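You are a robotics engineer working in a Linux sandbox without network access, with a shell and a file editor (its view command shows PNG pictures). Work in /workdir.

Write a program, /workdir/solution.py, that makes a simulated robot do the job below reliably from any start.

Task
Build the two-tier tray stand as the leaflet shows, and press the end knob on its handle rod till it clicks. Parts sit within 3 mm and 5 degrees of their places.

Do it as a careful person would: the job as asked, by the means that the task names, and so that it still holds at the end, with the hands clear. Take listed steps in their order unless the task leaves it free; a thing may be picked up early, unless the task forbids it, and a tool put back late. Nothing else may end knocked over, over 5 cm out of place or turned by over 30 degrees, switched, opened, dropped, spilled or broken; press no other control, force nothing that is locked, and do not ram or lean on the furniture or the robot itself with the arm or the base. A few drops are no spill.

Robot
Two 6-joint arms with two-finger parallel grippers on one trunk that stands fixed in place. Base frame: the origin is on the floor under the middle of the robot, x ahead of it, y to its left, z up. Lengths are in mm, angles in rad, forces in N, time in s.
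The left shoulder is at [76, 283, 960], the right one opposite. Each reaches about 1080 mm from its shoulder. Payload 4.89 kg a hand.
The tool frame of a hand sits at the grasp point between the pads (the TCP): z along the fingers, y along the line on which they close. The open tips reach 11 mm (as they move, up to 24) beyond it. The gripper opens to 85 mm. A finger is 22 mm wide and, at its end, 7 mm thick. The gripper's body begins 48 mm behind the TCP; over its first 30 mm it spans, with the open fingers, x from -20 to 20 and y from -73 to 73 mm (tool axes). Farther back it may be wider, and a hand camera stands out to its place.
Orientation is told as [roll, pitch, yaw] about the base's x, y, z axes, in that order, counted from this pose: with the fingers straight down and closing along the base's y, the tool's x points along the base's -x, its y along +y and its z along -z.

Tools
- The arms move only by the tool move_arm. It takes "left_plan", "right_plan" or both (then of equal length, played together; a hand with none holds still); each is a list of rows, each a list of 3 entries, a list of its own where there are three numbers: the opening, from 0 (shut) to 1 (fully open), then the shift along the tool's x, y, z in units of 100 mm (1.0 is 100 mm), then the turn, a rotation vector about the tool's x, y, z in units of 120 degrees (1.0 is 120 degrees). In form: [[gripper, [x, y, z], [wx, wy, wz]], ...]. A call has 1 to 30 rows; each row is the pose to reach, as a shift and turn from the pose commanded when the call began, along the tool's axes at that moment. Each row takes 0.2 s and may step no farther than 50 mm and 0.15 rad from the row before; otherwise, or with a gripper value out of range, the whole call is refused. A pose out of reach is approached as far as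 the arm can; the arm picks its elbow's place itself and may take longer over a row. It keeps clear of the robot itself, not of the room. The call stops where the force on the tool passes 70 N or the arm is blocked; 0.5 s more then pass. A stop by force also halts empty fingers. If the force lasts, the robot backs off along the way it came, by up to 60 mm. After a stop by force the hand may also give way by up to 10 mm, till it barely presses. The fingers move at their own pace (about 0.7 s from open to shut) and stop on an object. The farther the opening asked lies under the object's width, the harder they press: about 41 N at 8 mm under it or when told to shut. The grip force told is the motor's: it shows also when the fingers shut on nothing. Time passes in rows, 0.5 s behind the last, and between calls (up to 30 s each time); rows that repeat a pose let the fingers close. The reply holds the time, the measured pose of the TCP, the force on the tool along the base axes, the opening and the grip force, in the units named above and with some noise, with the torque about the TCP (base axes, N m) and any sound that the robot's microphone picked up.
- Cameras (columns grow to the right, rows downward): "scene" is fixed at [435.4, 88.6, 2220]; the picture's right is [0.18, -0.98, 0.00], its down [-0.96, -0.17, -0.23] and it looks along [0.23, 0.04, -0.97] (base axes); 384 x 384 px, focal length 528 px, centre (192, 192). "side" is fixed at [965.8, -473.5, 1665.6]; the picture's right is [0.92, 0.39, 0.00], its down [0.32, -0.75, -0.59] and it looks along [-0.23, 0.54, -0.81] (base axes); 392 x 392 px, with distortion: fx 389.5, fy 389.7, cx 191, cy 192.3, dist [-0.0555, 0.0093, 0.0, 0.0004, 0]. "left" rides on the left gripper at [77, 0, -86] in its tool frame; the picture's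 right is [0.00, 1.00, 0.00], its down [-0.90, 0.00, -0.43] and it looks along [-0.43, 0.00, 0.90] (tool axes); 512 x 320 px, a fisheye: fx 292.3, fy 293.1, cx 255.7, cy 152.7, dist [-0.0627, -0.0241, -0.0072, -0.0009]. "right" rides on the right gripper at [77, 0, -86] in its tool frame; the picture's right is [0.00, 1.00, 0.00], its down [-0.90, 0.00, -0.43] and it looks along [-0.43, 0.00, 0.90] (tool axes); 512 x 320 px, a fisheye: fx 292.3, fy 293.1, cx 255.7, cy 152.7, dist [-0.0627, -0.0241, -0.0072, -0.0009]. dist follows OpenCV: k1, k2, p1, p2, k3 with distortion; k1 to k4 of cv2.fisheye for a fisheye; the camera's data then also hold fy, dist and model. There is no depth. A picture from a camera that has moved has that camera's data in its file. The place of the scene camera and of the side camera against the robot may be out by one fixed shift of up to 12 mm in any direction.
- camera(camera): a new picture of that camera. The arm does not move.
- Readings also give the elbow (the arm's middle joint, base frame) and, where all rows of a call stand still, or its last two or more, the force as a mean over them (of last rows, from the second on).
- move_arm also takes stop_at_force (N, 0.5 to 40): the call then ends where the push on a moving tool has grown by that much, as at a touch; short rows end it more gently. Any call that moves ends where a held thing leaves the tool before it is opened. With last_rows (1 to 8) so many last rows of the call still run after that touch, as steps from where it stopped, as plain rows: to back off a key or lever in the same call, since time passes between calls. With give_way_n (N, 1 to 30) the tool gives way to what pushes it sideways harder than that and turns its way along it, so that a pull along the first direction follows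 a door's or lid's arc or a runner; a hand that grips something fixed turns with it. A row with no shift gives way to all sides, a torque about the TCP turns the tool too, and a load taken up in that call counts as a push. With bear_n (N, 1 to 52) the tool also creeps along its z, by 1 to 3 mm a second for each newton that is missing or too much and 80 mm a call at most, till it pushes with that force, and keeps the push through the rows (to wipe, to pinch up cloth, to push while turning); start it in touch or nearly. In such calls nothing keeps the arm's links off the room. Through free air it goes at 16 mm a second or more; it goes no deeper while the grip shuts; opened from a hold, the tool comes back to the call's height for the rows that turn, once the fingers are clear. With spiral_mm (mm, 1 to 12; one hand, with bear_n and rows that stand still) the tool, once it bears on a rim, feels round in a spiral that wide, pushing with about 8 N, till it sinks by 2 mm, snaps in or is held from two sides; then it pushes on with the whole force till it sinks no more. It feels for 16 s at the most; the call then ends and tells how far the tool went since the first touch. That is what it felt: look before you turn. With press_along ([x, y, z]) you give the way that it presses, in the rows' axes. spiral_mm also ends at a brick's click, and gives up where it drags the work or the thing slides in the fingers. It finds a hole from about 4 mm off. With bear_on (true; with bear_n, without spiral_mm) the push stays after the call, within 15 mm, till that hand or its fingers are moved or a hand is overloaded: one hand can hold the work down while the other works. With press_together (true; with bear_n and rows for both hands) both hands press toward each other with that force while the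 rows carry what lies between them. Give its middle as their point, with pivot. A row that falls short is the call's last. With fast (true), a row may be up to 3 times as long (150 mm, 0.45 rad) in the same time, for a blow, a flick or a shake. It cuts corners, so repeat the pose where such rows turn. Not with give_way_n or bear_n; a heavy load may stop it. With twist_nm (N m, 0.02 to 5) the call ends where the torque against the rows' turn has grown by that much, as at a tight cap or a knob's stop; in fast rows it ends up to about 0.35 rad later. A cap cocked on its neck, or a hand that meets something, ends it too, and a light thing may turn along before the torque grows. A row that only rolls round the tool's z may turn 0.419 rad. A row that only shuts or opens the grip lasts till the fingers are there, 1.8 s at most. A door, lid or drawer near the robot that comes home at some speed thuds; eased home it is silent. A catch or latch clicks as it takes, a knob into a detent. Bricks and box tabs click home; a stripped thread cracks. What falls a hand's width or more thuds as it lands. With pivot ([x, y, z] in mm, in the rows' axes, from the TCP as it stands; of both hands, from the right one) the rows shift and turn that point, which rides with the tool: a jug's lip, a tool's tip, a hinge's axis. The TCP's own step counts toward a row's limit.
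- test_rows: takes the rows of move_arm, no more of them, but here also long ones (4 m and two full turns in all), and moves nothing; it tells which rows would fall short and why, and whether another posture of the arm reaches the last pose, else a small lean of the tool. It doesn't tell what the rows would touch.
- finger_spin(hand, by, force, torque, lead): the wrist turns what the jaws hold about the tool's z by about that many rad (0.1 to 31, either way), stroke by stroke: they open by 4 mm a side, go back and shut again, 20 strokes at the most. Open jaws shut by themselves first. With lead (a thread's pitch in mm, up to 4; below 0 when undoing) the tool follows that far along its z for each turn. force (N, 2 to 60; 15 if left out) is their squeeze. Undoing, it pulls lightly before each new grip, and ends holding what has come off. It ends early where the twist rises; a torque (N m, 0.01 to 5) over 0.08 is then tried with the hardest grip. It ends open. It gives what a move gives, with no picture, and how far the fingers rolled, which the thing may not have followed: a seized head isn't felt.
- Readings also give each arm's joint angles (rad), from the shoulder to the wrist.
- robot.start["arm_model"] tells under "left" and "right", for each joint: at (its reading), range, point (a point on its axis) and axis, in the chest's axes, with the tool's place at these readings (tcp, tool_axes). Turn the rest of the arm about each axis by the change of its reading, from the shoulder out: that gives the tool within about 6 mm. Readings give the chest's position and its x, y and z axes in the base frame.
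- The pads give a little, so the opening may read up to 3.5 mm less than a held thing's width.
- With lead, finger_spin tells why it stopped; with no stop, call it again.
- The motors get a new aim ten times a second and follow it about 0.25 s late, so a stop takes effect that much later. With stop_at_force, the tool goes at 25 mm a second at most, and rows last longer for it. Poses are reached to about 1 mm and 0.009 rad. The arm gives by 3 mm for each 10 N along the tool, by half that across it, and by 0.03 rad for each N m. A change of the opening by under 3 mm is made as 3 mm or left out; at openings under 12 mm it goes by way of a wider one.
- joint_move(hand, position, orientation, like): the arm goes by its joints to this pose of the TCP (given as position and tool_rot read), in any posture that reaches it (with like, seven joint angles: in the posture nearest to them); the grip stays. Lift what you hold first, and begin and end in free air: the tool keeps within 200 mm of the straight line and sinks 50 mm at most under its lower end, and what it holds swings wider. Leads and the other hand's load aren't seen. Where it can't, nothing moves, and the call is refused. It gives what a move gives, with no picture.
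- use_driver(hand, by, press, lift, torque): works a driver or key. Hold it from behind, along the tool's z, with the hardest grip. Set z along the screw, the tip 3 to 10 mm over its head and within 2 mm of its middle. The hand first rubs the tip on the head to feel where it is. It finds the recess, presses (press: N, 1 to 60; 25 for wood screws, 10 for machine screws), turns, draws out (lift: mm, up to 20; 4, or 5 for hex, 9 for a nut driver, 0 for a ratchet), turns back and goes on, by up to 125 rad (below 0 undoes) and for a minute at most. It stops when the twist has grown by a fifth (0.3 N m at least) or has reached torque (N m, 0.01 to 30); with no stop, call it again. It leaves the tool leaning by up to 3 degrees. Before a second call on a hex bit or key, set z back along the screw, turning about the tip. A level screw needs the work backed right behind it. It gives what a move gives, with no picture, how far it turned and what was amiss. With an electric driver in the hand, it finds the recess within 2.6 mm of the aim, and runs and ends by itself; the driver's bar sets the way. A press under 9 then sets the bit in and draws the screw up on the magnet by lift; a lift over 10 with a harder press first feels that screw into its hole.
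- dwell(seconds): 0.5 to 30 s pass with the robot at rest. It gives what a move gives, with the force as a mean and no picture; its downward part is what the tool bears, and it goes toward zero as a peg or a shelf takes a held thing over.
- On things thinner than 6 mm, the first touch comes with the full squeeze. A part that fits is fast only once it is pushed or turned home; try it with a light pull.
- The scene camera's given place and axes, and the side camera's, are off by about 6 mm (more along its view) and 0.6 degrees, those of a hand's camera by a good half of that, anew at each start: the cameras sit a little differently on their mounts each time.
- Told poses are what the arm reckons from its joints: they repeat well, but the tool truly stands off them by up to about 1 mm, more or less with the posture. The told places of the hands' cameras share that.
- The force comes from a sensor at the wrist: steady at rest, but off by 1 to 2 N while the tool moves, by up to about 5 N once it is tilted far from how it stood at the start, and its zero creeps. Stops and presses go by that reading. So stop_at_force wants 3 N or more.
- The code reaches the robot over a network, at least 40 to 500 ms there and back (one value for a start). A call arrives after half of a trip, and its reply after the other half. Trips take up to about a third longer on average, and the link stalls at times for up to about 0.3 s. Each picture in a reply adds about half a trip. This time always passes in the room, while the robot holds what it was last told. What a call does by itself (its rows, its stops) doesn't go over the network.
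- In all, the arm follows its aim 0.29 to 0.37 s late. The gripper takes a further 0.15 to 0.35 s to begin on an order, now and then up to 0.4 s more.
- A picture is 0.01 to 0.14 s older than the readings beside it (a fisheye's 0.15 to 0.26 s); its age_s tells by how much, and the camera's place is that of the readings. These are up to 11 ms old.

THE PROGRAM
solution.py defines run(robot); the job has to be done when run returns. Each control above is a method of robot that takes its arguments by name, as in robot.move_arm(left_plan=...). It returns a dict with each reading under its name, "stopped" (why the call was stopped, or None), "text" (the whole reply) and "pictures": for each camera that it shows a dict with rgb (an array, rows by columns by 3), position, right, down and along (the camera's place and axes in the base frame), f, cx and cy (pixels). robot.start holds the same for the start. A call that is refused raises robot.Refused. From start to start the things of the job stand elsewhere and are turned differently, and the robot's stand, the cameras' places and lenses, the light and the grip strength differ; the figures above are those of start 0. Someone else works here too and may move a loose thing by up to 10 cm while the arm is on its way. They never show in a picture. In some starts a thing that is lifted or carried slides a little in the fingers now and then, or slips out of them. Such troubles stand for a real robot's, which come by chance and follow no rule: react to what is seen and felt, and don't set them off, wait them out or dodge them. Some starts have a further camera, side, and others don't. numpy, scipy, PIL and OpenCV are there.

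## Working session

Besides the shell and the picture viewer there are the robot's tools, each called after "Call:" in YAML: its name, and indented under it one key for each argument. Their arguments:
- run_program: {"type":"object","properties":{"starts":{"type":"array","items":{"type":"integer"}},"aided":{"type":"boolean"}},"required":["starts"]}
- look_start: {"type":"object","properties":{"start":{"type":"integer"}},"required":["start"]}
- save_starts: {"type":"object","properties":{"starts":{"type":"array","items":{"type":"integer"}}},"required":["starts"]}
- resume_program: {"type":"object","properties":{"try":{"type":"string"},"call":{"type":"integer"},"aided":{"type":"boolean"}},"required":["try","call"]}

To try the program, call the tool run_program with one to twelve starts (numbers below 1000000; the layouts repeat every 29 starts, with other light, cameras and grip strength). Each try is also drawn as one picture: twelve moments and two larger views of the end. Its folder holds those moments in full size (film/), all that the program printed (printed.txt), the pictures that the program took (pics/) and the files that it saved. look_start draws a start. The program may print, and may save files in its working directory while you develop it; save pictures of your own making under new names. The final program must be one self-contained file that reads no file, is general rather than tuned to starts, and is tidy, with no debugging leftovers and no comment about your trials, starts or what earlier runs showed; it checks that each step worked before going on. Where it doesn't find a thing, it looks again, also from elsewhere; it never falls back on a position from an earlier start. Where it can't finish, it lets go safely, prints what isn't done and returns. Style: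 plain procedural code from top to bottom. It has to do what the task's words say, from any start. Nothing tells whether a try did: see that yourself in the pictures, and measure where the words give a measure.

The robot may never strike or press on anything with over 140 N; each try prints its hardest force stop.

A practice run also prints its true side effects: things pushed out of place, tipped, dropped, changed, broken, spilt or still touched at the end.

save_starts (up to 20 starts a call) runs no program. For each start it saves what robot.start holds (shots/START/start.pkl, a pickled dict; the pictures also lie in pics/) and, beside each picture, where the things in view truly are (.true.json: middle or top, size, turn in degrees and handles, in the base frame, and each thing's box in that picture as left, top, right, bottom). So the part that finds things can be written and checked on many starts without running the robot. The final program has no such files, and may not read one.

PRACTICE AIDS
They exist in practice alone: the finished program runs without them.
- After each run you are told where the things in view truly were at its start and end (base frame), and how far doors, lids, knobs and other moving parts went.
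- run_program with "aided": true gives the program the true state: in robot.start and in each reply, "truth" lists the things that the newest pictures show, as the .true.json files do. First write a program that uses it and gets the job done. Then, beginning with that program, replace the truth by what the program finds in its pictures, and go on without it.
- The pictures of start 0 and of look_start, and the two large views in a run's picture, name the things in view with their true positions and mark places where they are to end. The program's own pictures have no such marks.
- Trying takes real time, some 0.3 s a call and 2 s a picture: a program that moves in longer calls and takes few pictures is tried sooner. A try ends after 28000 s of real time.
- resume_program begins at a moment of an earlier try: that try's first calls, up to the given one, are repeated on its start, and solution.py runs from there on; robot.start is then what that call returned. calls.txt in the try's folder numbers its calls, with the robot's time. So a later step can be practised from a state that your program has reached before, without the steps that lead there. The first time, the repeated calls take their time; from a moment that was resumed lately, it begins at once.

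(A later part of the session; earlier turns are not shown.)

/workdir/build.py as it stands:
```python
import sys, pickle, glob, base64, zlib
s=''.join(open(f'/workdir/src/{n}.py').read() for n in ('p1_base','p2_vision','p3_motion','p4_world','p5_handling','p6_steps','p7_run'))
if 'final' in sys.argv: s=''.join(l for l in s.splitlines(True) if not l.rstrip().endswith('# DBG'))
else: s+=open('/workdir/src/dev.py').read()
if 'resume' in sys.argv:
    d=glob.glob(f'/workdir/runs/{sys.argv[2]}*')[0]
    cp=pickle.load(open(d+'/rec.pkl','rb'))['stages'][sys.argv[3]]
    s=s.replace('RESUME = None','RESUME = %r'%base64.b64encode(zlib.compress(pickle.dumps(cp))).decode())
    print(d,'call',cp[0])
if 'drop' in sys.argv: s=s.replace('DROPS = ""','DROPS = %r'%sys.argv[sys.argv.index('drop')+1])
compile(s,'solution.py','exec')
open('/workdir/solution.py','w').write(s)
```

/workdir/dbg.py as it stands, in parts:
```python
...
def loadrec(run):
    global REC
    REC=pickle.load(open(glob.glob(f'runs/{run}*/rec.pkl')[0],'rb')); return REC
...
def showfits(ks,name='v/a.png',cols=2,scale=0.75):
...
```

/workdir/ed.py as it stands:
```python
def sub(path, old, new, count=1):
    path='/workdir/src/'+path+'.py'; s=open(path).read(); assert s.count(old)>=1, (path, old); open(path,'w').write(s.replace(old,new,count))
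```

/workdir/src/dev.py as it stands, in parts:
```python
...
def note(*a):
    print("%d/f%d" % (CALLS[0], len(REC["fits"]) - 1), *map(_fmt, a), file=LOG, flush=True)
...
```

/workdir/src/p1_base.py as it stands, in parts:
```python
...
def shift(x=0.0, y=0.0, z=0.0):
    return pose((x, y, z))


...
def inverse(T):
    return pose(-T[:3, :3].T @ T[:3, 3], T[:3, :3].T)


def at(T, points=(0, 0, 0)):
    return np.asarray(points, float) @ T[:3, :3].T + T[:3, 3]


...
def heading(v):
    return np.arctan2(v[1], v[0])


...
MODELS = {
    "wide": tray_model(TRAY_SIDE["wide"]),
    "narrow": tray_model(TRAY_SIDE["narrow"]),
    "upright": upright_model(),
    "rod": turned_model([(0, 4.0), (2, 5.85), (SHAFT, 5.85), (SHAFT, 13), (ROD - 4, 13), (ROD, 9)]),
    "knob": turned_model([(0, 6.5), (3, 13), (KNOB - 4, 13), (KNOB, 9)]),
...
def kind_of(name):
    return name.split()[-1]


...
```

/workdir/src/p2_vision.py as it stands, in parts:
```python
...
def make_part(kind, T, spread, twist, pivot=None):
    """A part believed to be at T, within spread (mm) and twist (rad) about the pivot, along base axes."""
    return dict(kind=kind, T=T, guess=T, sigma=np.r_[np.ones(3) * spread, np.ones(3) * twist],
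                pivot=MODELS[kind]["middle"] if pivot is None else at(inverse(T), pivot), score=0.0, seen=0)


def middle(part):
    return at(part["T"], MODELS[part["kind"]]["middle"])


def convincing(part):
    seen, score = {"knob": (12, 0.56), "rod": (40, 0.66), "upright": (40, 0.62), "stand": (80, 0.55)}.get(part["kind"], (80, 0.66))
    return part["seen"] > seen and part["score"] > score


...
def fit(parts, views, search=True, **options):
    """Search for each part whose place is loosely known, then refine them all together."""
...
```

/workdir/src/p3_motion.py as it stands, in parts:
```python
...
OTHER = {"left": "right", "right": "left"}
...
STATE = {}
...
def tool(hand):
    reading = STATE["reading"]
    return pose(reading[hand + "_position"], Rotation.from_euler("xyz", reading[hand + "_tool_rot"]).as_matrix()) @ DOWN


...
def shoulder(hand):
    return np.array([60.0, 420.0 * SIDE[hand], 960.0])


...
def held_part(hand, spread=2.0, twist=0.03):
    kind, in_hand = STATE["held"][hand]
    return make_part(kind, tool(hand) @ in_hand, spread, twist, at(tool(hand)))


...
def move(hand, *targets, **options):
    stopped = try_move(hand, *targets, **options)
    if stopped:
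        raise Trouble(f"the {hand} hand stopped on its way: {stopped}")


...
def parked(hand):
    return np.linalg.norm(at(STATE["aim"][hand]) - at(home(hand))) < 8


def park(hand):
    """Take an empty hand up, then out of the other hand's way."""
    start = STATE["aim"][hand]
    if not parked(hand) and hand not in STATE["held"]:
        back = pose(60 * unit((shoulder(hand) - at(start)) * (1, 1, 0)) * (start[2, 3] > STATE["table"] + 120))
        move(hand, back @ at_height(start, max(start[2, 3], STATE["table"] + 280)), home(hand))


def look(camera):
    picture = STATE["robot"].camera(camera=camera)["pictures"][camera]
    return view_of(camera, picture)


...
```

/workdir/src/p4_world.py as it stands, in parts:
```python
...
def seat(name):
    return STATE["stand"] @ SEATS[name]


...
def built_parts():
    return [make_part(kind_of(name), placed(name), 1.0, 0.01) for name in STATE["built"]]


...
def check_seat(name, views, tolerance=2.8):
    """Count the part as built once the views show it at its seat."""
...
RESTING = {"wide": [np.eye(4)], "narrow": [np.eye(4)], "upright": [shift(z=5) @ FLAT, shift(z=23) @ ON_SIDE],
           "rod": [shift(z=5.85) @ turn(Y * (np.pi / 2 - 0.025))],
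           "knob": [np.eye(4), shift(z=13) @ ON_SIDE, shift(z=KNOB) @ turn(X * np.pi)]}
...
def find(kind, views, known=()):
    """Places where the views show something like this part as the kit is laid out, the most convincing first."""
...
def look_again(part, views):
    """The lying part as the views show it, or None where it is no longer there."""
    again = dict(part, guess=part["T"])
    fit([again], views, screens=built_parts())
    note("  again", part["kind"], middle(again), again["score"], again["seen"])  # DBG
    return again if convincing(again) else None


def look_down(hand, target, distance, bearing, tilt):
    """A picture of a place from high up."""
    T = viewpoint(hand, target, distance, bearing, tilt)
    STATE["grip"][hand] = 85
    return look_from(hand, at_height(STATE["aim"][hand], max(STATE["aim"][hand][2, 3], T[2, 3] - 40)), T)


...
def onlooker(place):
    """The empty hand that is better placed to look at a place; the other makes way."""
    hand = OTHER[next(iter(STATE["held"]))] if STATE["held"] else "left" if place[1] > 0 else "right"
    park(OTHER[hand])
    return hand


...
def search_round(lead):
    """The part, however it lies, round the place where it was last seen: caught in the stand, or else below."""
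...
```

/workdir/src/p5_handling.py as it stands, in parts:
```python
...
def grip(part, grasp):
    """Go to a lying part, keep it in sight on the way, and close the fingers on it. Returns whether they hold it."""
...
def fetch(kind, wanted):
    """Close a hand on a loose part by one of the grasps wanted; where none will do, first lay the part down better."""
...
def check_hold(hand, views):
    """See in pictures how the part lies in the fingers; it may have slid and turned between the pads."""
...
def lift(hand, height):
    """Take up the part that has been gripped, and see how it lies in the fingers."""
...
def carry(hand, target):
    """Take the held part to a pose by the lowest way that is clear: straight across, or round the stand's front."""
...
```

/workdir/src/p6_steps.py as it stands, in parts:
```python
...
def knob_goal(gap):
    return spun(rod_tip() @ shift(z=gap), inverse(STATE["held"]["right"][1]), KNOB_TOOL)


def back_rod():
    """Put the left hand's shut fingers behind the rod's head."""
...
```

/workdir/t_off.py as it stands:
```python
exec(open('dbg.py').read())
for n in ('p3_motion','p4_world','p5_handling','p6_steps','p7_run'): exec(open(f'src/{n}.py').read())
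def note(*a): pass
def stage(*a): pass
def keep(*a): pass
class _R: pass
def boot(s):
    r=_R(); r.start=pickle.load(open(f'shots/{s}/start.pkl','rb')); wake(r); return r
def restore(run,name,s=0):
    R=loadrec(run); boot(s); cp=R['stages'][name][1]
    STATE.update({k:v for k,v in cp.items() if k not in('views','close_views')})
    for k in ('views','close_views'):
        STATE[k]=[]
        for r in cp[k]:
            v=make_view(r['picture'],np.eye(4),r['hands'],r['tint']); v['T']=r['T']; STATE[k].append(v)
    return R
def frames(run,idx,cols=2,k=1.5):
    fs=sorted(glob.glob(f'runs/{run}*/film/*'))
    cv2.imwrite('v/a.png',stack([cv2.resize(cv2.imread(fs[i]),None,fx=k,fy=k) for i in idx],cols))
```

```bash
cd /workdir && grep -E "stage|in hand|carry|handover|seated|unclear|knob on|line up" runs/013_start12/log.txt | cut -c1-140
```

```text
0/f-1 === stage bearings t 0.00
33/f30 === stage wide t 61.90
45/f35 carry wide 36.00
52/f36 === stage fetch left upright t 112.90
65/f41   in hand right upright change [0.14, 0.43, 0.45] [-0.0072, -0.0023, 0.0021] 0.79 123.94
65/f41   carry at 864.27 0
67/f42   in hand right upright change [-1.85, 0.16, 0.29] [0.0063, 0.0028, 0.0004] 0.81 122.05
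71/f43   in hand right upright change [0.64, -0.33, 0.75] [-0.0041, 0.0011, -0.0008] 0.83 257.62
74/f43 handover 10.10 [-4.6, 1.2, -1.5] [0.5, -1.8, -0.5]
78/f43 === stage insert left upright t 154.80
78/f43   carry at 920.31 0
80/f44   in hand left upright change [-0.12, -0.05, 0.86] [-0.0013, -0.0007, 0.0021] 0.89 91.20
84/f46   in hand left upright change [-0.32, -0.13, -0.88] [-0.0038, 0.0, -0.0029] 0.88 247.55
84/f46   line up [-0.4, -0.65, -5.74] [-0.0004, 0.0002, -0.0051]
89/f48   in hand left upright change [0.0959, -0.0888, -0.0512] [0.0018, 0.0002, -0.0009] 0.91 248.39
89/f48   line up [0.03, 0.18, 0.42] [0.0001, 0.0002, 0.0031]
98/f50 seated left upright [0.22, 0.68, 0.21] [0.0015, -0.001, 0.0008]
98/f50 === stage fetch right upright t 178.30
111/f55   in hand right upright change [-0.28, 0.86, 0.05] [-0.0024, 0.0031, 0.0017] 0.79 124.11
111/f55   carry at 864.31 0
113/f56   in hand right upright change [-1.84, 0.07, 0.46] [-0.0025, -0.0006, 0.0005] 0.80 122.18
117/f57   in hand right upright change [0.29, 0.11, 0.86] [-0.0018, 0.0003, -0.0023] 0.85 258.81
120/f57 handover 10.10 [-3.6, 1.3, -1.9] [0.7, -2.5, -0.3]
124/f57 === stage insert right upright t 222.40
124/f57   carry at 921.30 0
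126/f58   in hand left upright change [-0.28, 0.4, 0.72] [0.0003, -0.002, -0.0019] 0.87 91.20
130/f60   in hand left upright change [-0.16, -0.48, -0.29] [-0.0046, 0.0049, -0.0036] 0.90 246.59
130/f60   line up [0.39, 1.04, -6.53] [0.0031, -0.0035, -0.0093]
135/f62   in hand left upright change [0.22, -0.17, 0.15] [0.0015, -0.001, 0.002] 0.86 249.67
135/f62   line up [-0.28, 0.74, 0.7] [0.0025, -0.0026, 0.0017]
145/f64 seated right upright [0.53, -0.05, 0.38] [-0.0008, -0.0022, 0.0017]
145/f64 === stage fetch narrow t 247.00
158/f69   in hand left narrow change [0.0, -0.1, 1.03] [-0.0099, 0.0011, -0.0015] 0.92 122.30
158/f69   carry at 1029.07 0
159/f69 === stage insert narrow t 279.00
160/f70   in hand left narrow change [-0.02, 0.52, -5.3] [0.0554, -0.0001, -0.0019] 0.88 137.28
166/f72   in hand left narrow change [0.61, -0.16, 3.02] [-0.0404, -0.0019, 0.0018] 0.90 587.08
166/f72   line up [-0.26, -1.27, -4.79] [0.0034, 0.039, -0.0017]
172/f74   in hand left narrow change [0.03, -0.1, 0.26] [-0.0055, 0.0011, 0.0011] 0.87 719.22
172/f74   line up [0.39, 0.05, 0.27] [-0.0007, 0.0045, 0.0]
181/f76 seated narrow [0.17, -0.38, 0.74] [-0.0008, -0.0096, 0.0024]
181/f76 === stage fetch rod t 314.40
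194/f81   in hand left rod change [0.57, 0.48, -0.45] [-0.0013, -0.0147, 0.0027] 0.77 55.43
194/f81   carry at 842.52 2
196/f82   in hand left rod change [-0.43, 0.01, 0.12] [-0.0, 0.0057, -0.003] 0.69 55.32
197/f82 === stage insert rod t 348.10
202/f84   in hand left rod change [0.38, -0.42, -0.59] [0.0011, 0.0017, 0.0029] 0.89 426.98
202/f84   line up [2.24, -14.57, 1.9] [-0.0051, 0.0044, 0.0007]
214/f86   in hand left rod change [-0.7, 0.09, -0.13] [-0.0003, 0.0011, -0.0004] 0.88 440.44
214/f86   line up [-0.23, 0.31, 0.4] [0.0001, -0.0016, 0.0004]
225/f88   in hand left rod change [0.13, -0.29, -0.06] [0.0008, 0.0002, -0.0024] 0.90 439.42
229/f88 === stage second hole t 393.10
234/f90   in hand left rod change [-0.23, -0.14, -0.37] [0.0004, 0.0046, 0.0004] 0.84 425.50
234/f90   line up [-1.8, -2.48, 0.41] [-0.0034, -0.0016, -0.0058]
246/f92   in hand left rod change [-0.17, 0.01, 0.49] [-0.0, -0.0004, 0.0003] 0.83 425.94
246/f92   line up [-0.7, 0.62, -0.74] [0.0062, -0.0035, 0.0005]
254/f94   in hand left rod change [-0.09, 0.25, -0.73] [-0.0007, 0.0025, -0.0014] 0.85 398.79
261/f96 seated rod [0.57, 0.15, 1.92] [0.0007, -0.0008, -0.0013]
261/f96 === stage fetch knob t 428.00
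283/f107   in hand right knob change [-0.4, -0.03, -0.03] [0.0016, 0.0026, 0.0012] 0.81 21.20
283/f107   carry at 842.61 0
286/f107 === stage press knob t 490.70
288/f109   in hand right knob change [-1.64, 1.08, -0.03] [-0.001, -0.0034, 0.0009] 0.66 21.20
288/f109   line up [1.25, -1.2, 0.17] [-0.0074, 0.0006, -0.0012]
297/f109 knob on [-0.2, -0.4, 0.1] [-0.43, -0.1, -8.15]
310/f111 seated knob [-1.14, 0.82, -0.22] [-0.0006, -0.0062, 0.0007]
312/f111 === stage end t 532.50
```

```bash
cd /workdir && rm -f v/a.png && cat > t1.py <<'E'
exec(open('t_off.py').read())
loadrec('013_start21'); showfits([88,114,149],'v/b.png',2,0.55)
loadrec('013_start12'); showfits([70,44],'v/c.png',2,0.55)
cv2.imwrite('v/a.png',np.vstack([cv2.imread('v/b.png'),cv2.imread('v/c.png')]))
E
python3 t1.py
```

```text
(no output)
```

View /workdir/v/a.png

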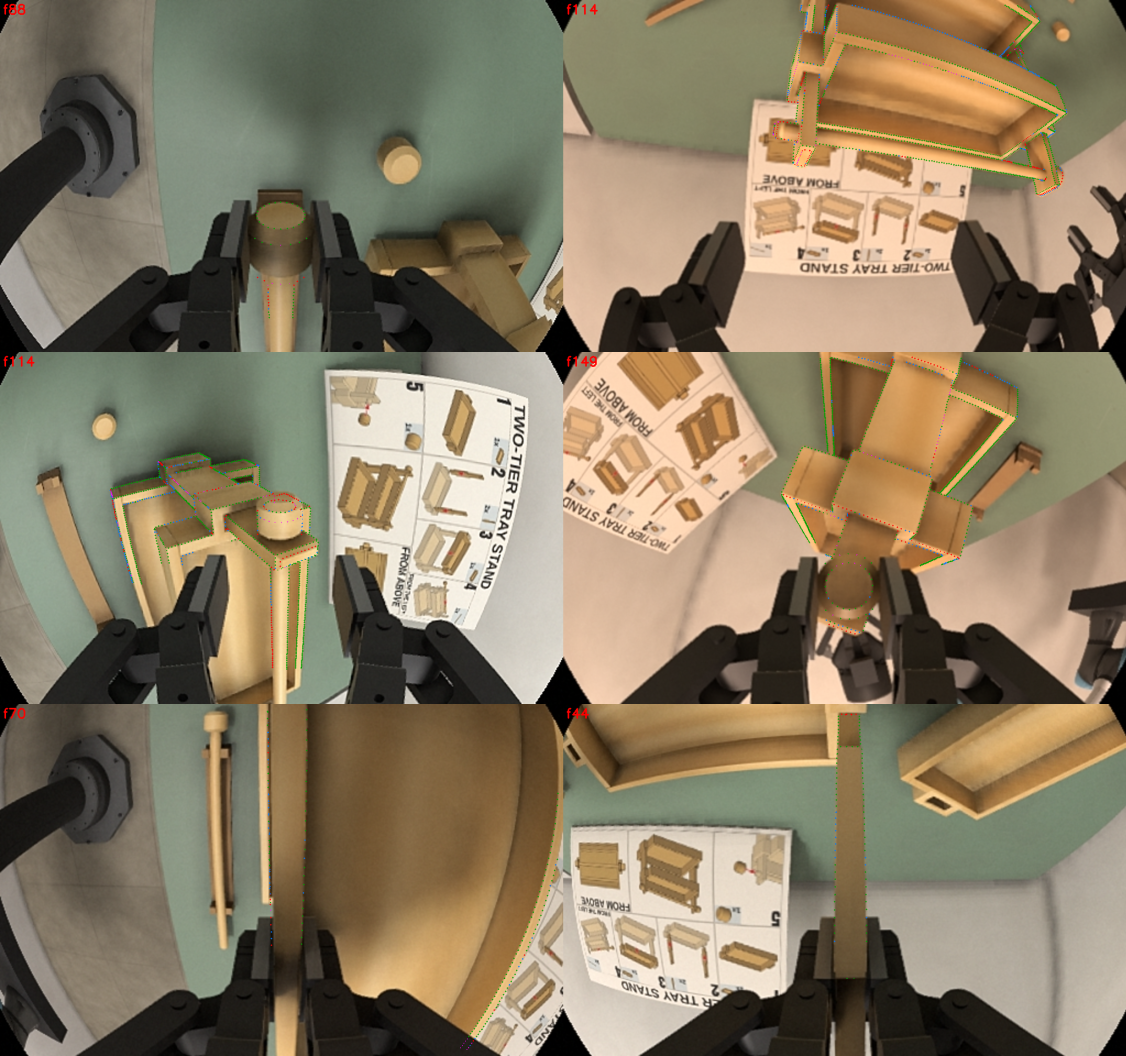

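```bash
cd /workdir && python3 - <<'E'
from ed import sub
sub('p2_vision','''def convincing(part):''','''def convincing(part, ease=0.0):''')
sub('p2_vision','''part["score"] > score
''','''part["score"] > score - ease
''')
sub('p5_handling','''    for spread, twist in ((1.5, 0.02), (5.0, 0.1)):
        part = held_part(hand, spread, twist)
        fit([part], views, screens=built_parts())
        if convincing(part):''','''    for spread, twist, ease in ((1.0, 0.01, 0.1 * bool(MODELS[STATE["held"][hand][0]]["barrels"])), (5.0, 0.1, 0.05)):
        part = held_part(hand, spread, twist)
        fit([part], views, screens=built_parts())
        if convincing(part, ease):''')
sub('p4_world','''        if all(convincing(p) for p in [stand, *others]):''','''        if all(convincing(p, 0.1 * (p["kind"] == "knob")) for p in [stand, *others]):''')
sub('p4_world','''make_part(kind_of(name), seat(name), 1.5, 0.01))''','''make_part(kind_of(name), seat(name), 1.2, 0.01))''')
sub('p4_world','''def check_seat(name, views, tolerance=2.8):''','''def check_seat(name, views):''')
sub('p4_world','''    if np.linalg.norm(at(miss, centre) - centre) > tolerance or''','''    tolerance = 4.5 if MODELS[part["kind"]]["barrels"] else 2.8
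    if np.linalg.norm(at(miss, centre) - centre) > tolerance or''')
sub('p6_steps','0.4, 1.1)]), 4.5)','0.4, 1.1)]))')
sub('p4_world','''            place = middle(leads[0])
            hand = onlooker(place)
            STATE["close_views"].append(look_down(hand, place, 420, heading(place - shoulder(hand)), 0.15))
            part = convincing(leads[0]) and look_again(leads[0], STATE["close_views"][-1:]) or search_round(leads[0])
''','''            part = leads[0] if convincing(leads[0]) and kind != "knob" else search_round(leads[0])
''')
sub('p4_world','''{kind: list(filter(convincing, find(kind, STATE["views"], [tray]))) for kind in RESTING if kind != "wide"}''','''{kind: find(kind, STATE["views"], [tray])[:2] for kind in RESTING if kind != "wide"}''')
sub('p5_handling','''        note("MOVED?")  # DBG
''','''        note("MOVED?")  # DBG
        lead["score"] = 0
''')
sub('p5_handling','''def grip(part, grasp):''','''def grip(lead, grasp):''')
sub('p5_handling','''inverse(part["T"]) @ grasp["T"]
    park(OTHER[hand])''','''inverse(lead["T"]) @ grasp["T"]
    park(OTHER[hand])''')
sub('p5_handling','''    views = [look(hand)]
    part = look_again(part, views)''','''    views = [look(hand)]
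    part = look_again(lead, views)''')
sub('p6_steps','''    move("left", T @ shift(40, 0, -110), T @ shift(x=25))
''','''    move("left", T @ shift(45, 0, -110), T @ shift(x=35))
''')
sub('p6_steps','''    in_hand = bool(STATE["held"])
    if not in_hand:
        fetch("knob", {"right": knob_grasps})
    back_rod()
    if not in_hand:
        lift("right", 48)
    carry("right", knob_goal(36))
''','''    if not STATE["held"]:
        fetch("knob", {"right": knob_grasps})
        if tool("right")[1, 3] < STATE["stand"][1, 3] - 30:
            back_rod()
        lift("right", 48)
    carry("right", knob_goal(36))
    if parked("left"):
        back_rod()
''')
sub('p6_steps','''    park("left")
    STATE["grip"]["left"] = 0''','''    STATE["grip"]["left"] = 0''')
sub('p7_run','''    for hand in STATE["held"]:
        check_hold(hand, [look(hand)] + views)
    try:''','''    park(onlooker(at(STATE["stand"])))
    for hand in STATE["held"]:
        check_hold(hand, [look(hand)] + views)
    try:''')
E
python3 build.py
```

```text
(no output)
```

Call:
run_program:
  starts: [18,19,20,22,23,24,25,26,27,28,2,1]
  aided: true

```text
start 18: the program ran to its end; ended at 175 s after 100 calls; force stops 0; side effects: none; picture: runs/014_start18/film.png
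truly, at the start (base frame, mm): wide pine tray middle [877.0, 30.0, 758.0], turned -100.0 degrees; narrow pine tray middle [824.0, 421.0, 758.0], turned 124.0 degrees; pine upright middle [880.0, -300.0, 761.0], turned 155.0 degrees; pine upright middle [842.0, -381.0, 761.0], turned 155.0 degrees; handle rod middle [692.0, -5.0, 764.0], turned 180.0 degrees; end knob middle [945.0, -167.0, 751.0], turned 162.0 degrees; rod rest middle [692.0, 2.0, 752.0], turned -90.0 degrees; batten rest middle [867.0, -343.0, 748.0], turned -115.0 degrees
truly, at the end (base frame, mm): wide pine tray middle [877.0, 30.0, 758.0], turned -100.0 degrees; narrow pine tray middle [824.0, 421.0, 758.0], turned 124.0 degrees; pine upright middle [880.0, -300.0, 761.0], turned 155.0 degrees; pine upright middle [842.0, -381.0, 761.0], turned 155.0 degrees; handle rod middle [692.0, -5.0, 764.0], turned 180.0 degrees; end knob middle [945.0, -167.0, 751.0], turned 162.0 degrees; batten rest middle [867.0, -343.0, 748.0], turned -115.0 degrees
wide: the pictures of the wide tray do not agree
wide: the wide tray is not where it was seen
wide: the pictures of the wide tray do not agree
wide: the wide tray is not where it was seen
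wide: the wide tray is not where it was seen
wide: the wide tray is not where it was seen
Not done: wide, left upright, right upright, narrow, rod, knob

start 19: the program ran to its end; ended at 791 s after 384 calls; force stops 0; side effects: none; picture: runs/014_start19/film.png
truly, at the start (base frame, mm): wide pine tray middle [825.0, 166.0, 758.0], turned 79.0 degrees; narrow pine tray middle [793.0, 500.0, 758.0], turned 163.0 degrees; pine upright middle [842.0, -102.0, 761.0], turned -179.0 degrees; pine upright middle [843.0, -192.0, 761.0], turned -179.0 degrees; handle rod middle [660.0, 171.0, 764.0], turned -174.0 degrees; end knob middle [667.0, -34.0, 751.0], turned 24.0 degrees; rod rest middle [658.0, 178.0, 752.0], turned -84.0 degrees; batten rest middle [849.0, -147.0, 748.0], turned -89.0 degrees
truly, at the end (base frame, mm): wide pine tray middle [840.0, 98.0, 758.0], turned 90.0 degrees; narrow pine tray middle [840.0, 98.0, 883.0], turned 90.0 degrees; pine upright middle [840.0, -33.0, 855.0], turned -90.0 degrees; pine upright middle [840.0, 229.0, 855.0], turned -90.0 degrees; handle rod middle [839.0, 103.0, 945.0], turned 0.0 degrees; end knob middle [839.0, -51.0, 945.0], turned 180.0 degrees; rod rest middle [658.0, 178.0, 752.0], turned -84.0 degrees
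rod: the part is far off its way
rod: the rod is not in the left hand as it should be
rod: the rod is not in the left hand as it should be
rod: the rod is not in the left hand as it should be
rod: the rod is not in the left hand as it should be

start 20: the program ran to its end; ended at 515 s after 297 calls; force stops 0; side effects: none; picture: runs/014_start20/film.png
truly, at the start (base frame, mm): wide pine tray middle [886.0, 25.0, 758.0], turned -113.0 degrees; narrow pine tray middle [847.0, 364.0, 758.0], turned 157.0 degrees; pine upright middle [788.0, -236.0, 761.0], turned 153.0 degrees; pine upright middle [747.0, -317.0, 761.0], turned 153.0 degrees; handle rod middle [641.0, 72.0, 764.0], turned -175.0 degrees; end knob middle [635.0, -137.0, 751.0], turned 102.0 degrees; rod rest middle [639.0, 78.0, 752.0], turned -85.0 degrees; batten rest middle [773.0, -279.0, 748.0], turned -117.0 degrees
truly, at the end (base frame, mm): wide pine tray middle [841.0, 90.0, 758.0], turned -90.0 degrees; narrow pine tray middle [841.0, 89.0, 883.0], turned -90.0 degrees; pine upright middle [842.0, 220.0, 855.0], turned -90.0 degrees; pine upright middle [841.0, -41.0, 855.0], turned -90.0 degrees; handle rod middle [841.0, 94.0, 945.0], turned 0.0 degrees; end knob middle [841.0, -60.0, 945.0], turned 0.0 degrees; batten rest middle [773.0, -279.0, 748.0], turned -117.0 degrees

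start 22: the program ran to its end; ended at 501 s after 257 calls; force stops 0; side effects: none; picture: runs/014_start22/film.png
truly, at the start (base frame, mm): wide pine tray middle [850.0, 148.0, 758.0], turned 95.0 degrees; narrow pine tray middle [794.0, 420.0, 758.0], turned 6.0 degrees; pine upright middle [821.0, -188.0, 761.0], turned -163.0 degrees; pine upright middle [847.0, -275.0, 761.0], turned -163.0 degrees; handle rod middle [692.0, 164.0, 764.0], turned 175.0 degrees; end knob middle [803.0, -60.0, 751.0], turned -172.0 degrees; rod rest middle [692.0, 170.0, 752.0], turned -95.0 degrees; batten rest middle [840.0, -230.0, 748.0], turned -73.0 degrees
truly, at the end (base frame, mm): wide pine tray middle [850.0, 148.0, 758.0], turned 95.0 degrees; narrow pine tray middle [849.0, 147.0, 883.0], turned 95.0 degrees; pine upright middle [860.0, 17.0, 855.0], turned -85.0 degrees; pine upright middle [839.0, 278.0, 855.0], turned -85.0 degrees; handle rod middle [849.0, 152.0, 945.0], turned 5.0 degrees; end knob middle [861.0, -1.0, 945.0], turned 5.0 degrees; rod rest middle [692.0, 170.0, 752.0], turned -95.0 degrees

start 23: the program ran to its end; ended at 396 s after 206 calls; force stops 0; side effects: none; picture: runs/014_start23/film.png
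truly, at the start (base frame, mm): wide pine tray middle [918.0, 77.0, 758.0], turned -88.0 degrees; narrow pine tray middle [897.0, 416.0, 758.0], turned 149.0 degrees; pine upright middle [898.0, -161.0, 761.0], turned 156.0 degrees; pine upright middle [862.0, -243.0, 761.0], turned 156.0 degrees; handle rod middle [691.0, 150.0, 764.0], turned -178.0 degrees; end knob middle [931.0, -392.0, 751.0], turned -116.0 degrees; rod rest middle [690.0, 156.0, 752.0], turned -88.0 degrees
truly, at the end (base frame, mm): wide pine tray middle [918.0, 77.0, 758.0], turned -88.0 degrees; narrow pine tray middle [897.0, 416.0, 758.0], turned 149.0 degrees; pine upright middle [898.0, -161.0, 761.0], turned 156.0 degrees; pine upright middle [862.0, -243.0, 761.0], turned 156.0 degrees; handle rod middle [691.0, 150.0, 764.0], turned -178.0 degrees; end knob middle [931.0, -392.0, 751.0], turned -116.0 degrees; rod rest middle [690.0, 156.0, 752.0], turned -88.0 degrees
wide: the pictures of the wide tray do not agree
wide: the pictures of the wide tray do not agree
wide: the pictures of the wide tray do not agree
wide: the pictures of the wide tray do not agree
wide: the pictures of the wide tray do not agree
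wide: the pictures of the wide tray do not agree
Not done: wide, left upright, right upright, narrow, rod, knob

start 24: the program ran to its end; ended at 555 s after 298 calls; force stops 0; side effects: none; picture: runs/014_start24/film.png
truly, at the start (base frame, mm): wide pine tray middle [824.0, 83.0, 758.0], turned -95.0 degrees; narrow pine tray middle [841.0, 452.0, 758.0], turned 83.0 degrees; pine upright middle [852.0, -208.0, 761.0], turned -175.0 degrees; pine upright middle [859.0, -298.0, 761.0], turned -175.0 degrees; handle rod middle [668.0, 101.0, 764.0], turned -173.0 degrees; end knob middle [951.0, -106.0, 751.0], turned 125.0 degrees; batten rest middle [862.0, -253.0, 748.0], turned -85.0 degrees; rod rest middle [666.0, 108.0, 752.0], turned -83.0 degrees
truly, at the end (base frame, mm): wide pine tray middle [824.0, 82.0, 758.0], turned -96.0 degrees; narrow pine tray middle [824.0, 82.0, 883.0], turned 84.0 degrees; pine upright middle [811.0, -48.0, 855.0], turned -96.0 degrees; pine upright middle [837.0, 213.0, 855.0], turned -96.0 degrees; handle rod middle [825.0, 87.0, 945.0], turned -6.0 degrees; end knob middle [809.0, -66.0, 945.0], turned -6.0 degrees
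knob: the right hand stopped on its way: fell short
knob: the right hand stopped on its way: fell short

start 25: the program ran to its end; ended at 673 s after 333 calls; force stops 0; side effects: none; picture: runs/014_start25/film.png
truly, at the start (base frame, mm): wide pine tray middle [854.0, 79.0, 758.0], turned 64.0 degrees; narrow pine tray middle [816.0, 455.0, 758.0], turned 8.0 degrees; pine upright middle [841.0, -183.0, 761.0], turned -167.0 degrees; pine upright middle [862.0, -270.0, 761.0], turned -167.0 degrees; handle rod middle [644.0, 204.0, 764.0], turned 174.0 degrees; end knob middle [670.0, -33.0, 751.0], turned -106.0 degrees; rod rest middle [644.0, 210.0, 752.0], turned -97.0 degrees
truly, at the end (base frame, mm): wide pine tray middle [840.0, 98.0, 758.0], turned 90.0 degrees; narrow pine tray middle [839.0, 98.0, 883.0], turned 90.0 degrees; pine upright middle [840.0, -33.0, 855.0], turned -90.0 degrees; pine upright middle [840.0, 229.0, 855.0], turned -90.0 degrees; handle rod middle [840.0, 102.0, 945.0], turned 0.0 degrees; end knob middle [840.0, -52.0, 945.0], turned 180.0 degrees; rod rest middle [645.0, 210.0, 752.0], turned -97.0 degrees
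left upright: the part slipped out of the right hand

start 26: the program ran to its end; ended at 150 s after 80 calls; force stops 0; side effects: none; picture: runs/014_start26/film.png
truly, at the start (base frame, mm): wide pine tray middle [876.0, 87.0, 758.0], turned 101.0 degrees; narrow pine tray middle [839.0, 461.0, 758.0], turned -19.0 degrees; pine upright middle [813.0, -207.0, 761.0], turned 164.0 degrees; pine upright middle [787.0, -294.0, 761.0], turned 164.0 degrees; handle rod middle [731.0, 109.0, 764.0], turned -180.0 degrees; end knob middle [683.0, 84.0, 751.0], turned 42.0 degrees; batten rest middle [806.0, -252.0, 748.0], turned -106.0 degrees; rod rest middle [730.0, 115.0, 752.0], turned -90.0 degrees
truly, at the end (base frame, mm): wide pine tray middle [876.0, 87.0, 758.0], turned 101.0 degrees; narrow pine tray middle [839.0, 461.0, 758.0], turned -19.0 degrees; pine upright middle [813.0, -207.0, 761.0], turned 164.0 degrees; pine upright middle [787.0, -294.0, 761.0], turned 164.0 degrees; handle rod middle [731.0, 109.0, 764.0], turned -180.0 degrees; end knob middle [683.0, 84.0, 751.0], turned 42.0 degrees; batten rest middle [806.0, -252.0, 748.0], turned -106.0 degrees
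wide: the wide tray is not where it was seen
wide: the wide tray is not where it was seen
wide: the wide tray is not where it was seen
wide: the wide tray is not where it was seen
wide: the wide tray is not where it was seen
wide: the wide tray is not where it was seen
Not done: wide, left upright, right upright, narrow, rod, knob

start 27: the program ran to its end; ended at 524 s after 296 calls; force stops 0; side effects: none; picture: runs/014_start27/film.png
truly, at the start (base frame, mm): wide pine tray middle [897.0, 70.0, 758.0], turned -89.0 degrees; narrow pine tray middle [889.0, 429.0, 758.0], turned -80.0 degrees; pine upright middle [815.0, -168.0, 761.0], turned 177.0 degrees; pine upright middle [810.0, -258.0, 761.0], turned 177.0 degrees; handle rod middle [772.0, 201.0, 764.0], turned -179.0 degrees; end knob middle [725.0, -41.0, 751.0], turned 75.0 degrees; batten rest middle [819.0, -213.0, 748.0], turned -93.0 degrees; rod rest middle [771.0, 208.0, 752.0], turned -89.0 degrees
truly, at the end (base frame, mm): wide pine tray middle [890.0, 122.0, 758.0], turned -90.0 degrees; narrow pine tray middle [889.0, 122.0, 883.0], turned -90.0 degrees; pine upright middle [890.0, -9.0, 855.0], turned -90.0 degrees; pine upright middle [889.0, 252.0, 855.0], turned -90.0 degrees; handle rod middle [889.0, 126.0, 945.0], turned 0.0 degrees; end knob middle [890.0, -28.0, 945.0], turned 0.0 degrees; rod rest middle [771.0, 208.0, 752.0], turned -89.0 degrees

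start 28: the program ran to its end; ended at 496 s after 287 calls; force stops 0; side effects: none; picture: runs/014_start28/film.png
truly, at the start (base frame, mm): wide pine tray middle [817.0, 19.0, 758.0], turned -94.0 degrees; narrow pine tray middle [943.0, 334.0, 758.0], turned 91.0 degrees; pine upright middle [706.0, -225.0, 761.0], turned 176.0 degrees; pine upright middle [700.0, -315.0, 761.0], turned 176.0 degrees; handle rod middle [672.0, 149.0, 764.0], turned -172.0 degrees; end knob middle [681.0, -109.0, 751.0], turned 134.0 degrees; batten rest middle [710.0, -271.0, 748.0], turned -94.0 degrees; rod rest middle [670.0, 155.0, 752.0], turned -82.0 degrees
truly, at the end (base frame, mm): wide pine tray middle [817.0, 19.0, 758.0], turned -94.0 degrees; narrow pine tray middle [817.0, 19.0, 883.0], turned 86.0 degrees; pine upright middle [808.0, -112.0, 855.0], turned -94.0 degrees; pine upright middle [826.0, 150.0, 855.0], turned -94.0 degrees; handle rod middle [817.0, 24.0, 945.0], turned -4.0 degrees; end knob middle [806.0, -130.0, 945.0], turned -4.0 degrees; batten rest middle [710.0, -271.0, 748.0], turned -94.0 degrees; rod rest middle [671.0, 155.0, 752.0], turned -82.0 degrees

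start 2: the program ran to its end; ended at 564 s after 265 calls; force stops 0; side effects: none; picture: runs/014_start2/film.png
truly, at the start (base frame, mm): wide pine tray middle [852.0, 57.0, 758.0], turned -89.0 degrees; narrow pine tray middle [908.0, 395.0, 758.0], turned 1.0 degrees; pine upright middle [813.0, -236.0, 761.0], turned 174.0 degrees; pine upright middle [805.0, -325.0, 761.0], turned 174.0 degrees; handle rod middle [684.0, 75.0, 764.0], turned -169.0 degrees; end knob middle [775.0, -138.0, 751.0], turned -28.0 degrees; batten rest middle [815.0, -281.0, 748.0], turned -96.0 degrees; rod rest middle [682.0, 81.0, 752.0], turned -79.0 degrees
truly, at the end (base frame, mm): wide pine tray middle [851.0, 57.0, 758.0], turned -89.0 degrees; narrow pine tray middle [851.0, 57.0, 883.0], turned 91.0 degrees; pine upright middle [849.0, 188.0, 855.0], turned -89.0 degrees; pine upright middle [854.0, -74.0, 855.0], turned -89.0 degrees; handle rod middle [851.0, 61.0, 945.0], turned 1.0 degrees; end knob middle [854.0, -93.0, 945.0], turned -179.0 degrees; batten rest middle [815.0, -281.0, 748.0], turned -96.0 degrees

start 1: the program ran to its end; ended at 496 s after 297 calls; force stops 0; side effects: none; picture: runs/014_start1/film.png
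truly, at the start (base frame, mm): wide pine tray middle [831.0, 17.0, 758.0], turned -78.0 degrees; narrow pine tray middle [802.0, 345.0, 758.0], turned 48.0 degrees; pine upright middle [773.0, -302.0, 761.0], turned -171.0 degrees; pine upright middle [787.0, -391.0, 761.0], turned -171.0 degrees; handle rod middle [675.0, -61.0, 764.0], turned 176.0 degrees; end knob middle [798.0, -180.0, 751.0], turned -80.0 degrees; batten rest middle [786.0, -345.0, 748.0], turned -81.0 degrees; rod rest middle [675.0, -54.0, 752.0], turned -94.0 degrees
truly, at the end (base frame, mm): wide pine tray middle [840.0, 26.0, 758.0], turned -90.0 degrees; narrow pine tray middle [839.0, 26.0, 883.0], turned 90.0 degrees; pine upright middle [839.0, 157.0, 855.0], turned -90.0 degrees; pine upright middle [840.0, -105.0, 855.0], turned -90.0 degrees; handle rod middle [839.0, 30.0, 945.0], turned 0.0 degrees; end knob middle [840.0, -124.0, 945.0], turned -180.0 degrees; batten rest middle [786.0, -346.0, 748.0], turned -81.0 degrees
```

```bash
cd /workdir && for s in 18 23 26; do echo == $s; head -22 runs/014_start$s/log.txt | cut -c1-150; done; echo; head -16 runs/012_start18/log.txt | cut -c1-150; grep -h "mount" runs/01[1-4]*/log.txt | awk '{print $10}' | sort -n | tr '\n' ' '
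```

```text
== 18
0/f-1 wall 706.00
0/f-1 === stage bearings t 0.00
8/f0   candidate wide [840.77, 435.5, 755.6] 0.65 0.50 1010.12
8/f1   candidate wide [874.3, 30.22, 753.8] 0.58 0.95 820.13
8/f2   candidate wide [867.46, -370.05, 763.13] 0.51 0.34 140.55
8/f3   candidate wide [875.08, 384.21, 757.44] 0.42 0.25 1005.03
9/f4   candidate wide [906.63, -341.48, 760.21] 0.57 0.18 196.59
9/f5   candidate wide [908.82, 39.92, 758.89] 0.47 0.96 140.10
11/f6 calib left 0.75 [884.94, 31.18, 722.63] [-0.0, -0.0, 2.96]
13/f7 calib left 0.97 [877.23, 30.4, 735.87] [0.01, -0.0, 2.96]
15/f8 calib left 0.93 [878.74, 31.48, 735.67] [0.0, -0.01, 2.96]
17/f9 calib left 0.77 [891.31, 51.63, 722.09] [0.0, -0.0, 2.96]
17/f9 mount left [7.07, 8.19, -19.11] [-0.0118, -0.0125, -0.0139] 0.64 [881.6, 38.02, 748.96] [-0.0, 0.0, -0.17]
17/f9 TROUBLE wide the pictures of the wide tray do not agree 
17/f9 === stage trouble wide 0 t 29.60
21/f9 === stage bearings t 38.00
27/f10   candidate wide [840.56, 435.44, 755.28] 0.65 0.50 1009.38
27/f11   candidate wide [874.12, 30.15, 753.51] 0.59 0.95 819.91
27/f12   candidate wide [865.31, -368.5, 763.89] 0.51 0.32 140.32
27/f13   candidate wide [879.08, 377.94, 757.14] 0.42 0.24 998.19
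28/f14   candidate wide [906.61, -341.5, 760.22] 0.57 0.18 196.59
28/f15   candidate wide [912.82, 41.82, 758.4] 0.47 0.96 136.76
== 23
0/f-1 wall 763.00
0/f-1 === stage bearings t 0.00
8/f0   candidate wide [909.7, 437.42, 758.56] 0.64 0.61 970.99
8/f1   candidate wide [918.76, 77.96, 758.4] 0.59 0.96 772.30
8/f2   candidate wide [900.76, -217.91, 762.11] 0.51 0.27 432.34
8/f3   candidate wide [965.33, 403.44, 760.21] 0.43 0.31 855.12
10/f4 calib left 0.98 [918.18, 78.28, 740.9] [0.0036, -0.0033, 0.0359]
12/f5 calib left 0.96 [918.15, 77.89, 741.14] [-0.0006, -0.0042, 0.0357]
14/f6 calib left 0.94 [918.37, 77.79, 740.95] [-0.0026, 0.0001, 0.0326]
16/f7 calib left 0.98 [918.49, 76.75, 741.36] [-0.0019, -0.0007, 0.0348]
16/f7 mount left [-0.66, 0.29, 0.95] [0.0033, 0.0002, 0.0015] 0.98 [918.25, 77.31, 740.15] [0.0, -0.0, 0.0336]
23/f8   candidate wide [916.19, 76.85, 759.26] 0.63 0.93 745.71
23/f9   candidate wide [905.36, 427.37, 768.09] 0.50 0.52 261.44
23/f10   candidate wide [898.93, -186.04, 762.75] 0.47 0.11 912.83
23/f11   candidate wide [880.99, 26.06, 757.51] 0.41 0.16 814.77
26/f12 calib right 0.75 [919.44, 73.14, 741.67] [0.0023, -0.0057, 0.0259]
28/f13 calib right 0.82 [918.03, 74.57, 739.14] [-0.0014, -0.0046, 0.0284]
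30/f14 calib right 0.75 [920.75, 82.31, 733.72] [0.0004, -0.0263, 0.0268]
32/f15 calib right 0.74 [916.3, 80.28, 741.91] [0.0026, 0.0009, 0.0311]
32/f15 mount right [-1.38, 3.24, 2.04] [-0.0021, 0.0035, -0.0019] 0.75 [919.58, 77.72, 741.14] [0.0, -0.0, 0.0315]
32/f15 TROUBLE wide the pictures of the wide tray do not agree 
32/f15 === stage trouble wide 0 t 62.50
== 26
0/f-1 wall 751.00
0/f-1 === stage bearings t 0.00
8/f0   candidate wide [876.24, 86.81, 753.48] 0.67 0.93 824.55
8/f1   candidate wide [848.41, 483.36, 753.44] 0.66 0.60 952.35
8/f2   candidate wide [774.52, -273.26, 763.86] 0.48 0.31 297.62
8/f3   candidate wide [850.2, 138.68, 761.66] 0.45 0.27 929.55
9/f4   candidate wide [844.6, 455.28, 757.79] 0.66 0.50 238.48
9/f5   candidate wide [796.19, -280.83, 759.17] 0.56 0.21 193.39
9/f6   candidate wide [907.64, 436.06, 758.1] 0.43 0.25 232.29
11/f7 calib left 0.50 [831.36, 437.32, 735.12] [-0.01, -0.01, 1.23]
11/f7 TROUBLE wide the wide tray is not where it was seen 
11/f7 === stage trouble wide 0 t 22.40
15/f7 === stage bearings t 30.00
21/f8   candidate wide [876.35, 87.03, 753.54] 0.67 0.93 822.59
21/f9   candidate wide [848.55, 483.32, 753.43] 0.66 0.60 949.72
21/f10   candidate wide [816.49, -261.16, 759.65] 0.48 0.23 366.10
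21/f11   candidate wide [850.49, 136.95, 759.98] 0.45 0.27 923.71
22/f12   candidate wide [844.6, 455.26, 757.77] 0.66 0.50 238.47
22/f13   candidate wide [795.55, -280.66, 759.09] 0.55 0.21 193.95
22/f14   candidate wide [907.65, 436.04, 758.13] 0.43 0.24 232.26
24/f15 calib left 0.50 [831.46, 437.63, 734.71] [-0.01, -0.01, 1.23]
24/f15 TROUBLE wide the wide tray is not where it was seen 

0/f-1 wall 706.00
0/f-1 === stage bearings t 0.00
8/f0   candidate wide [840.67, 435.51, 755.5] 0.65 0.51 1005.60
8/f1   candidate wide [874.31, 30.16, 753.78] 0.59 0.96 821.65
8/f2   candidate wide [868.64, -369.12, 764.61] 0.49 0.42 135.25
8/f3   candidate wide [873.08, 387.02, 757.73] 0.42 0.26 1006.87
10/f4 calib left 0.99 [875.97, 28.13, 737.21] [0.0, -0.0, 2.96]
12/f5 calib left 0.92 [876.67, 30.3, 735.68] [0.01, -0.0, 2.96]
14/f6 calib left 0.93 [878.14, 31.35, 735.86] [0.0, -0.01, 2.96]
16/f7 calib left 0.97 [879.42, 32.49, 737.34] [-0.01, -0.01, 2.96]
16/f7 mount left [-0.07, 2.3, -1.08] [-0.0034, -0.0018, -0.0024] 0.96 [878.25, 29.8, 739.05] [0.0, 0.0, -0.18]
23/f8   candidate wide [872.77, 31.74, 763.33] 0.53 0.93 825.62
23/f9   candidate wide [867.85, -359.9, 755.31] 0.53 0.14 911.93
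23/f10   candidate wide [838.95, 441.49, 759.35] 0.50 0.65 283.52
26/f11 calib right 0.97 [872.28, 27.64, 745.68] [-0.0, -0.0, 2.97]
28/f12 calib right 0.98 [871.88, 25.77, 744.51] [-0.01, 0.01, 2.96]
0.64 0.65 0.72 0.75 0.75 0.75 0.77 0.79 0.86 0.89 0.89 0.90 0.91 0.91 0.92 0.92 0.92 0.92 0.92 0.94 0.94 0.94 0.94 0.95 0.95 0.95 0.95 0.95 0.95 0.96 0.96 0.96 0.96 0.96 0.96 0.97 0.97 0.97 0.97 0.97 0.97 0.97 0.97 0.97 0.97 0.97 0.97 0.97 0.97 0.97 0.97 0.97 0.97 0.97 0.97 0.97 0.97 0.97 0.98 0.98 0.98 0.98 0.98 0.98 0.98 0.98 0.98 0.98 0.98 0.98 0.99 0.99 
```

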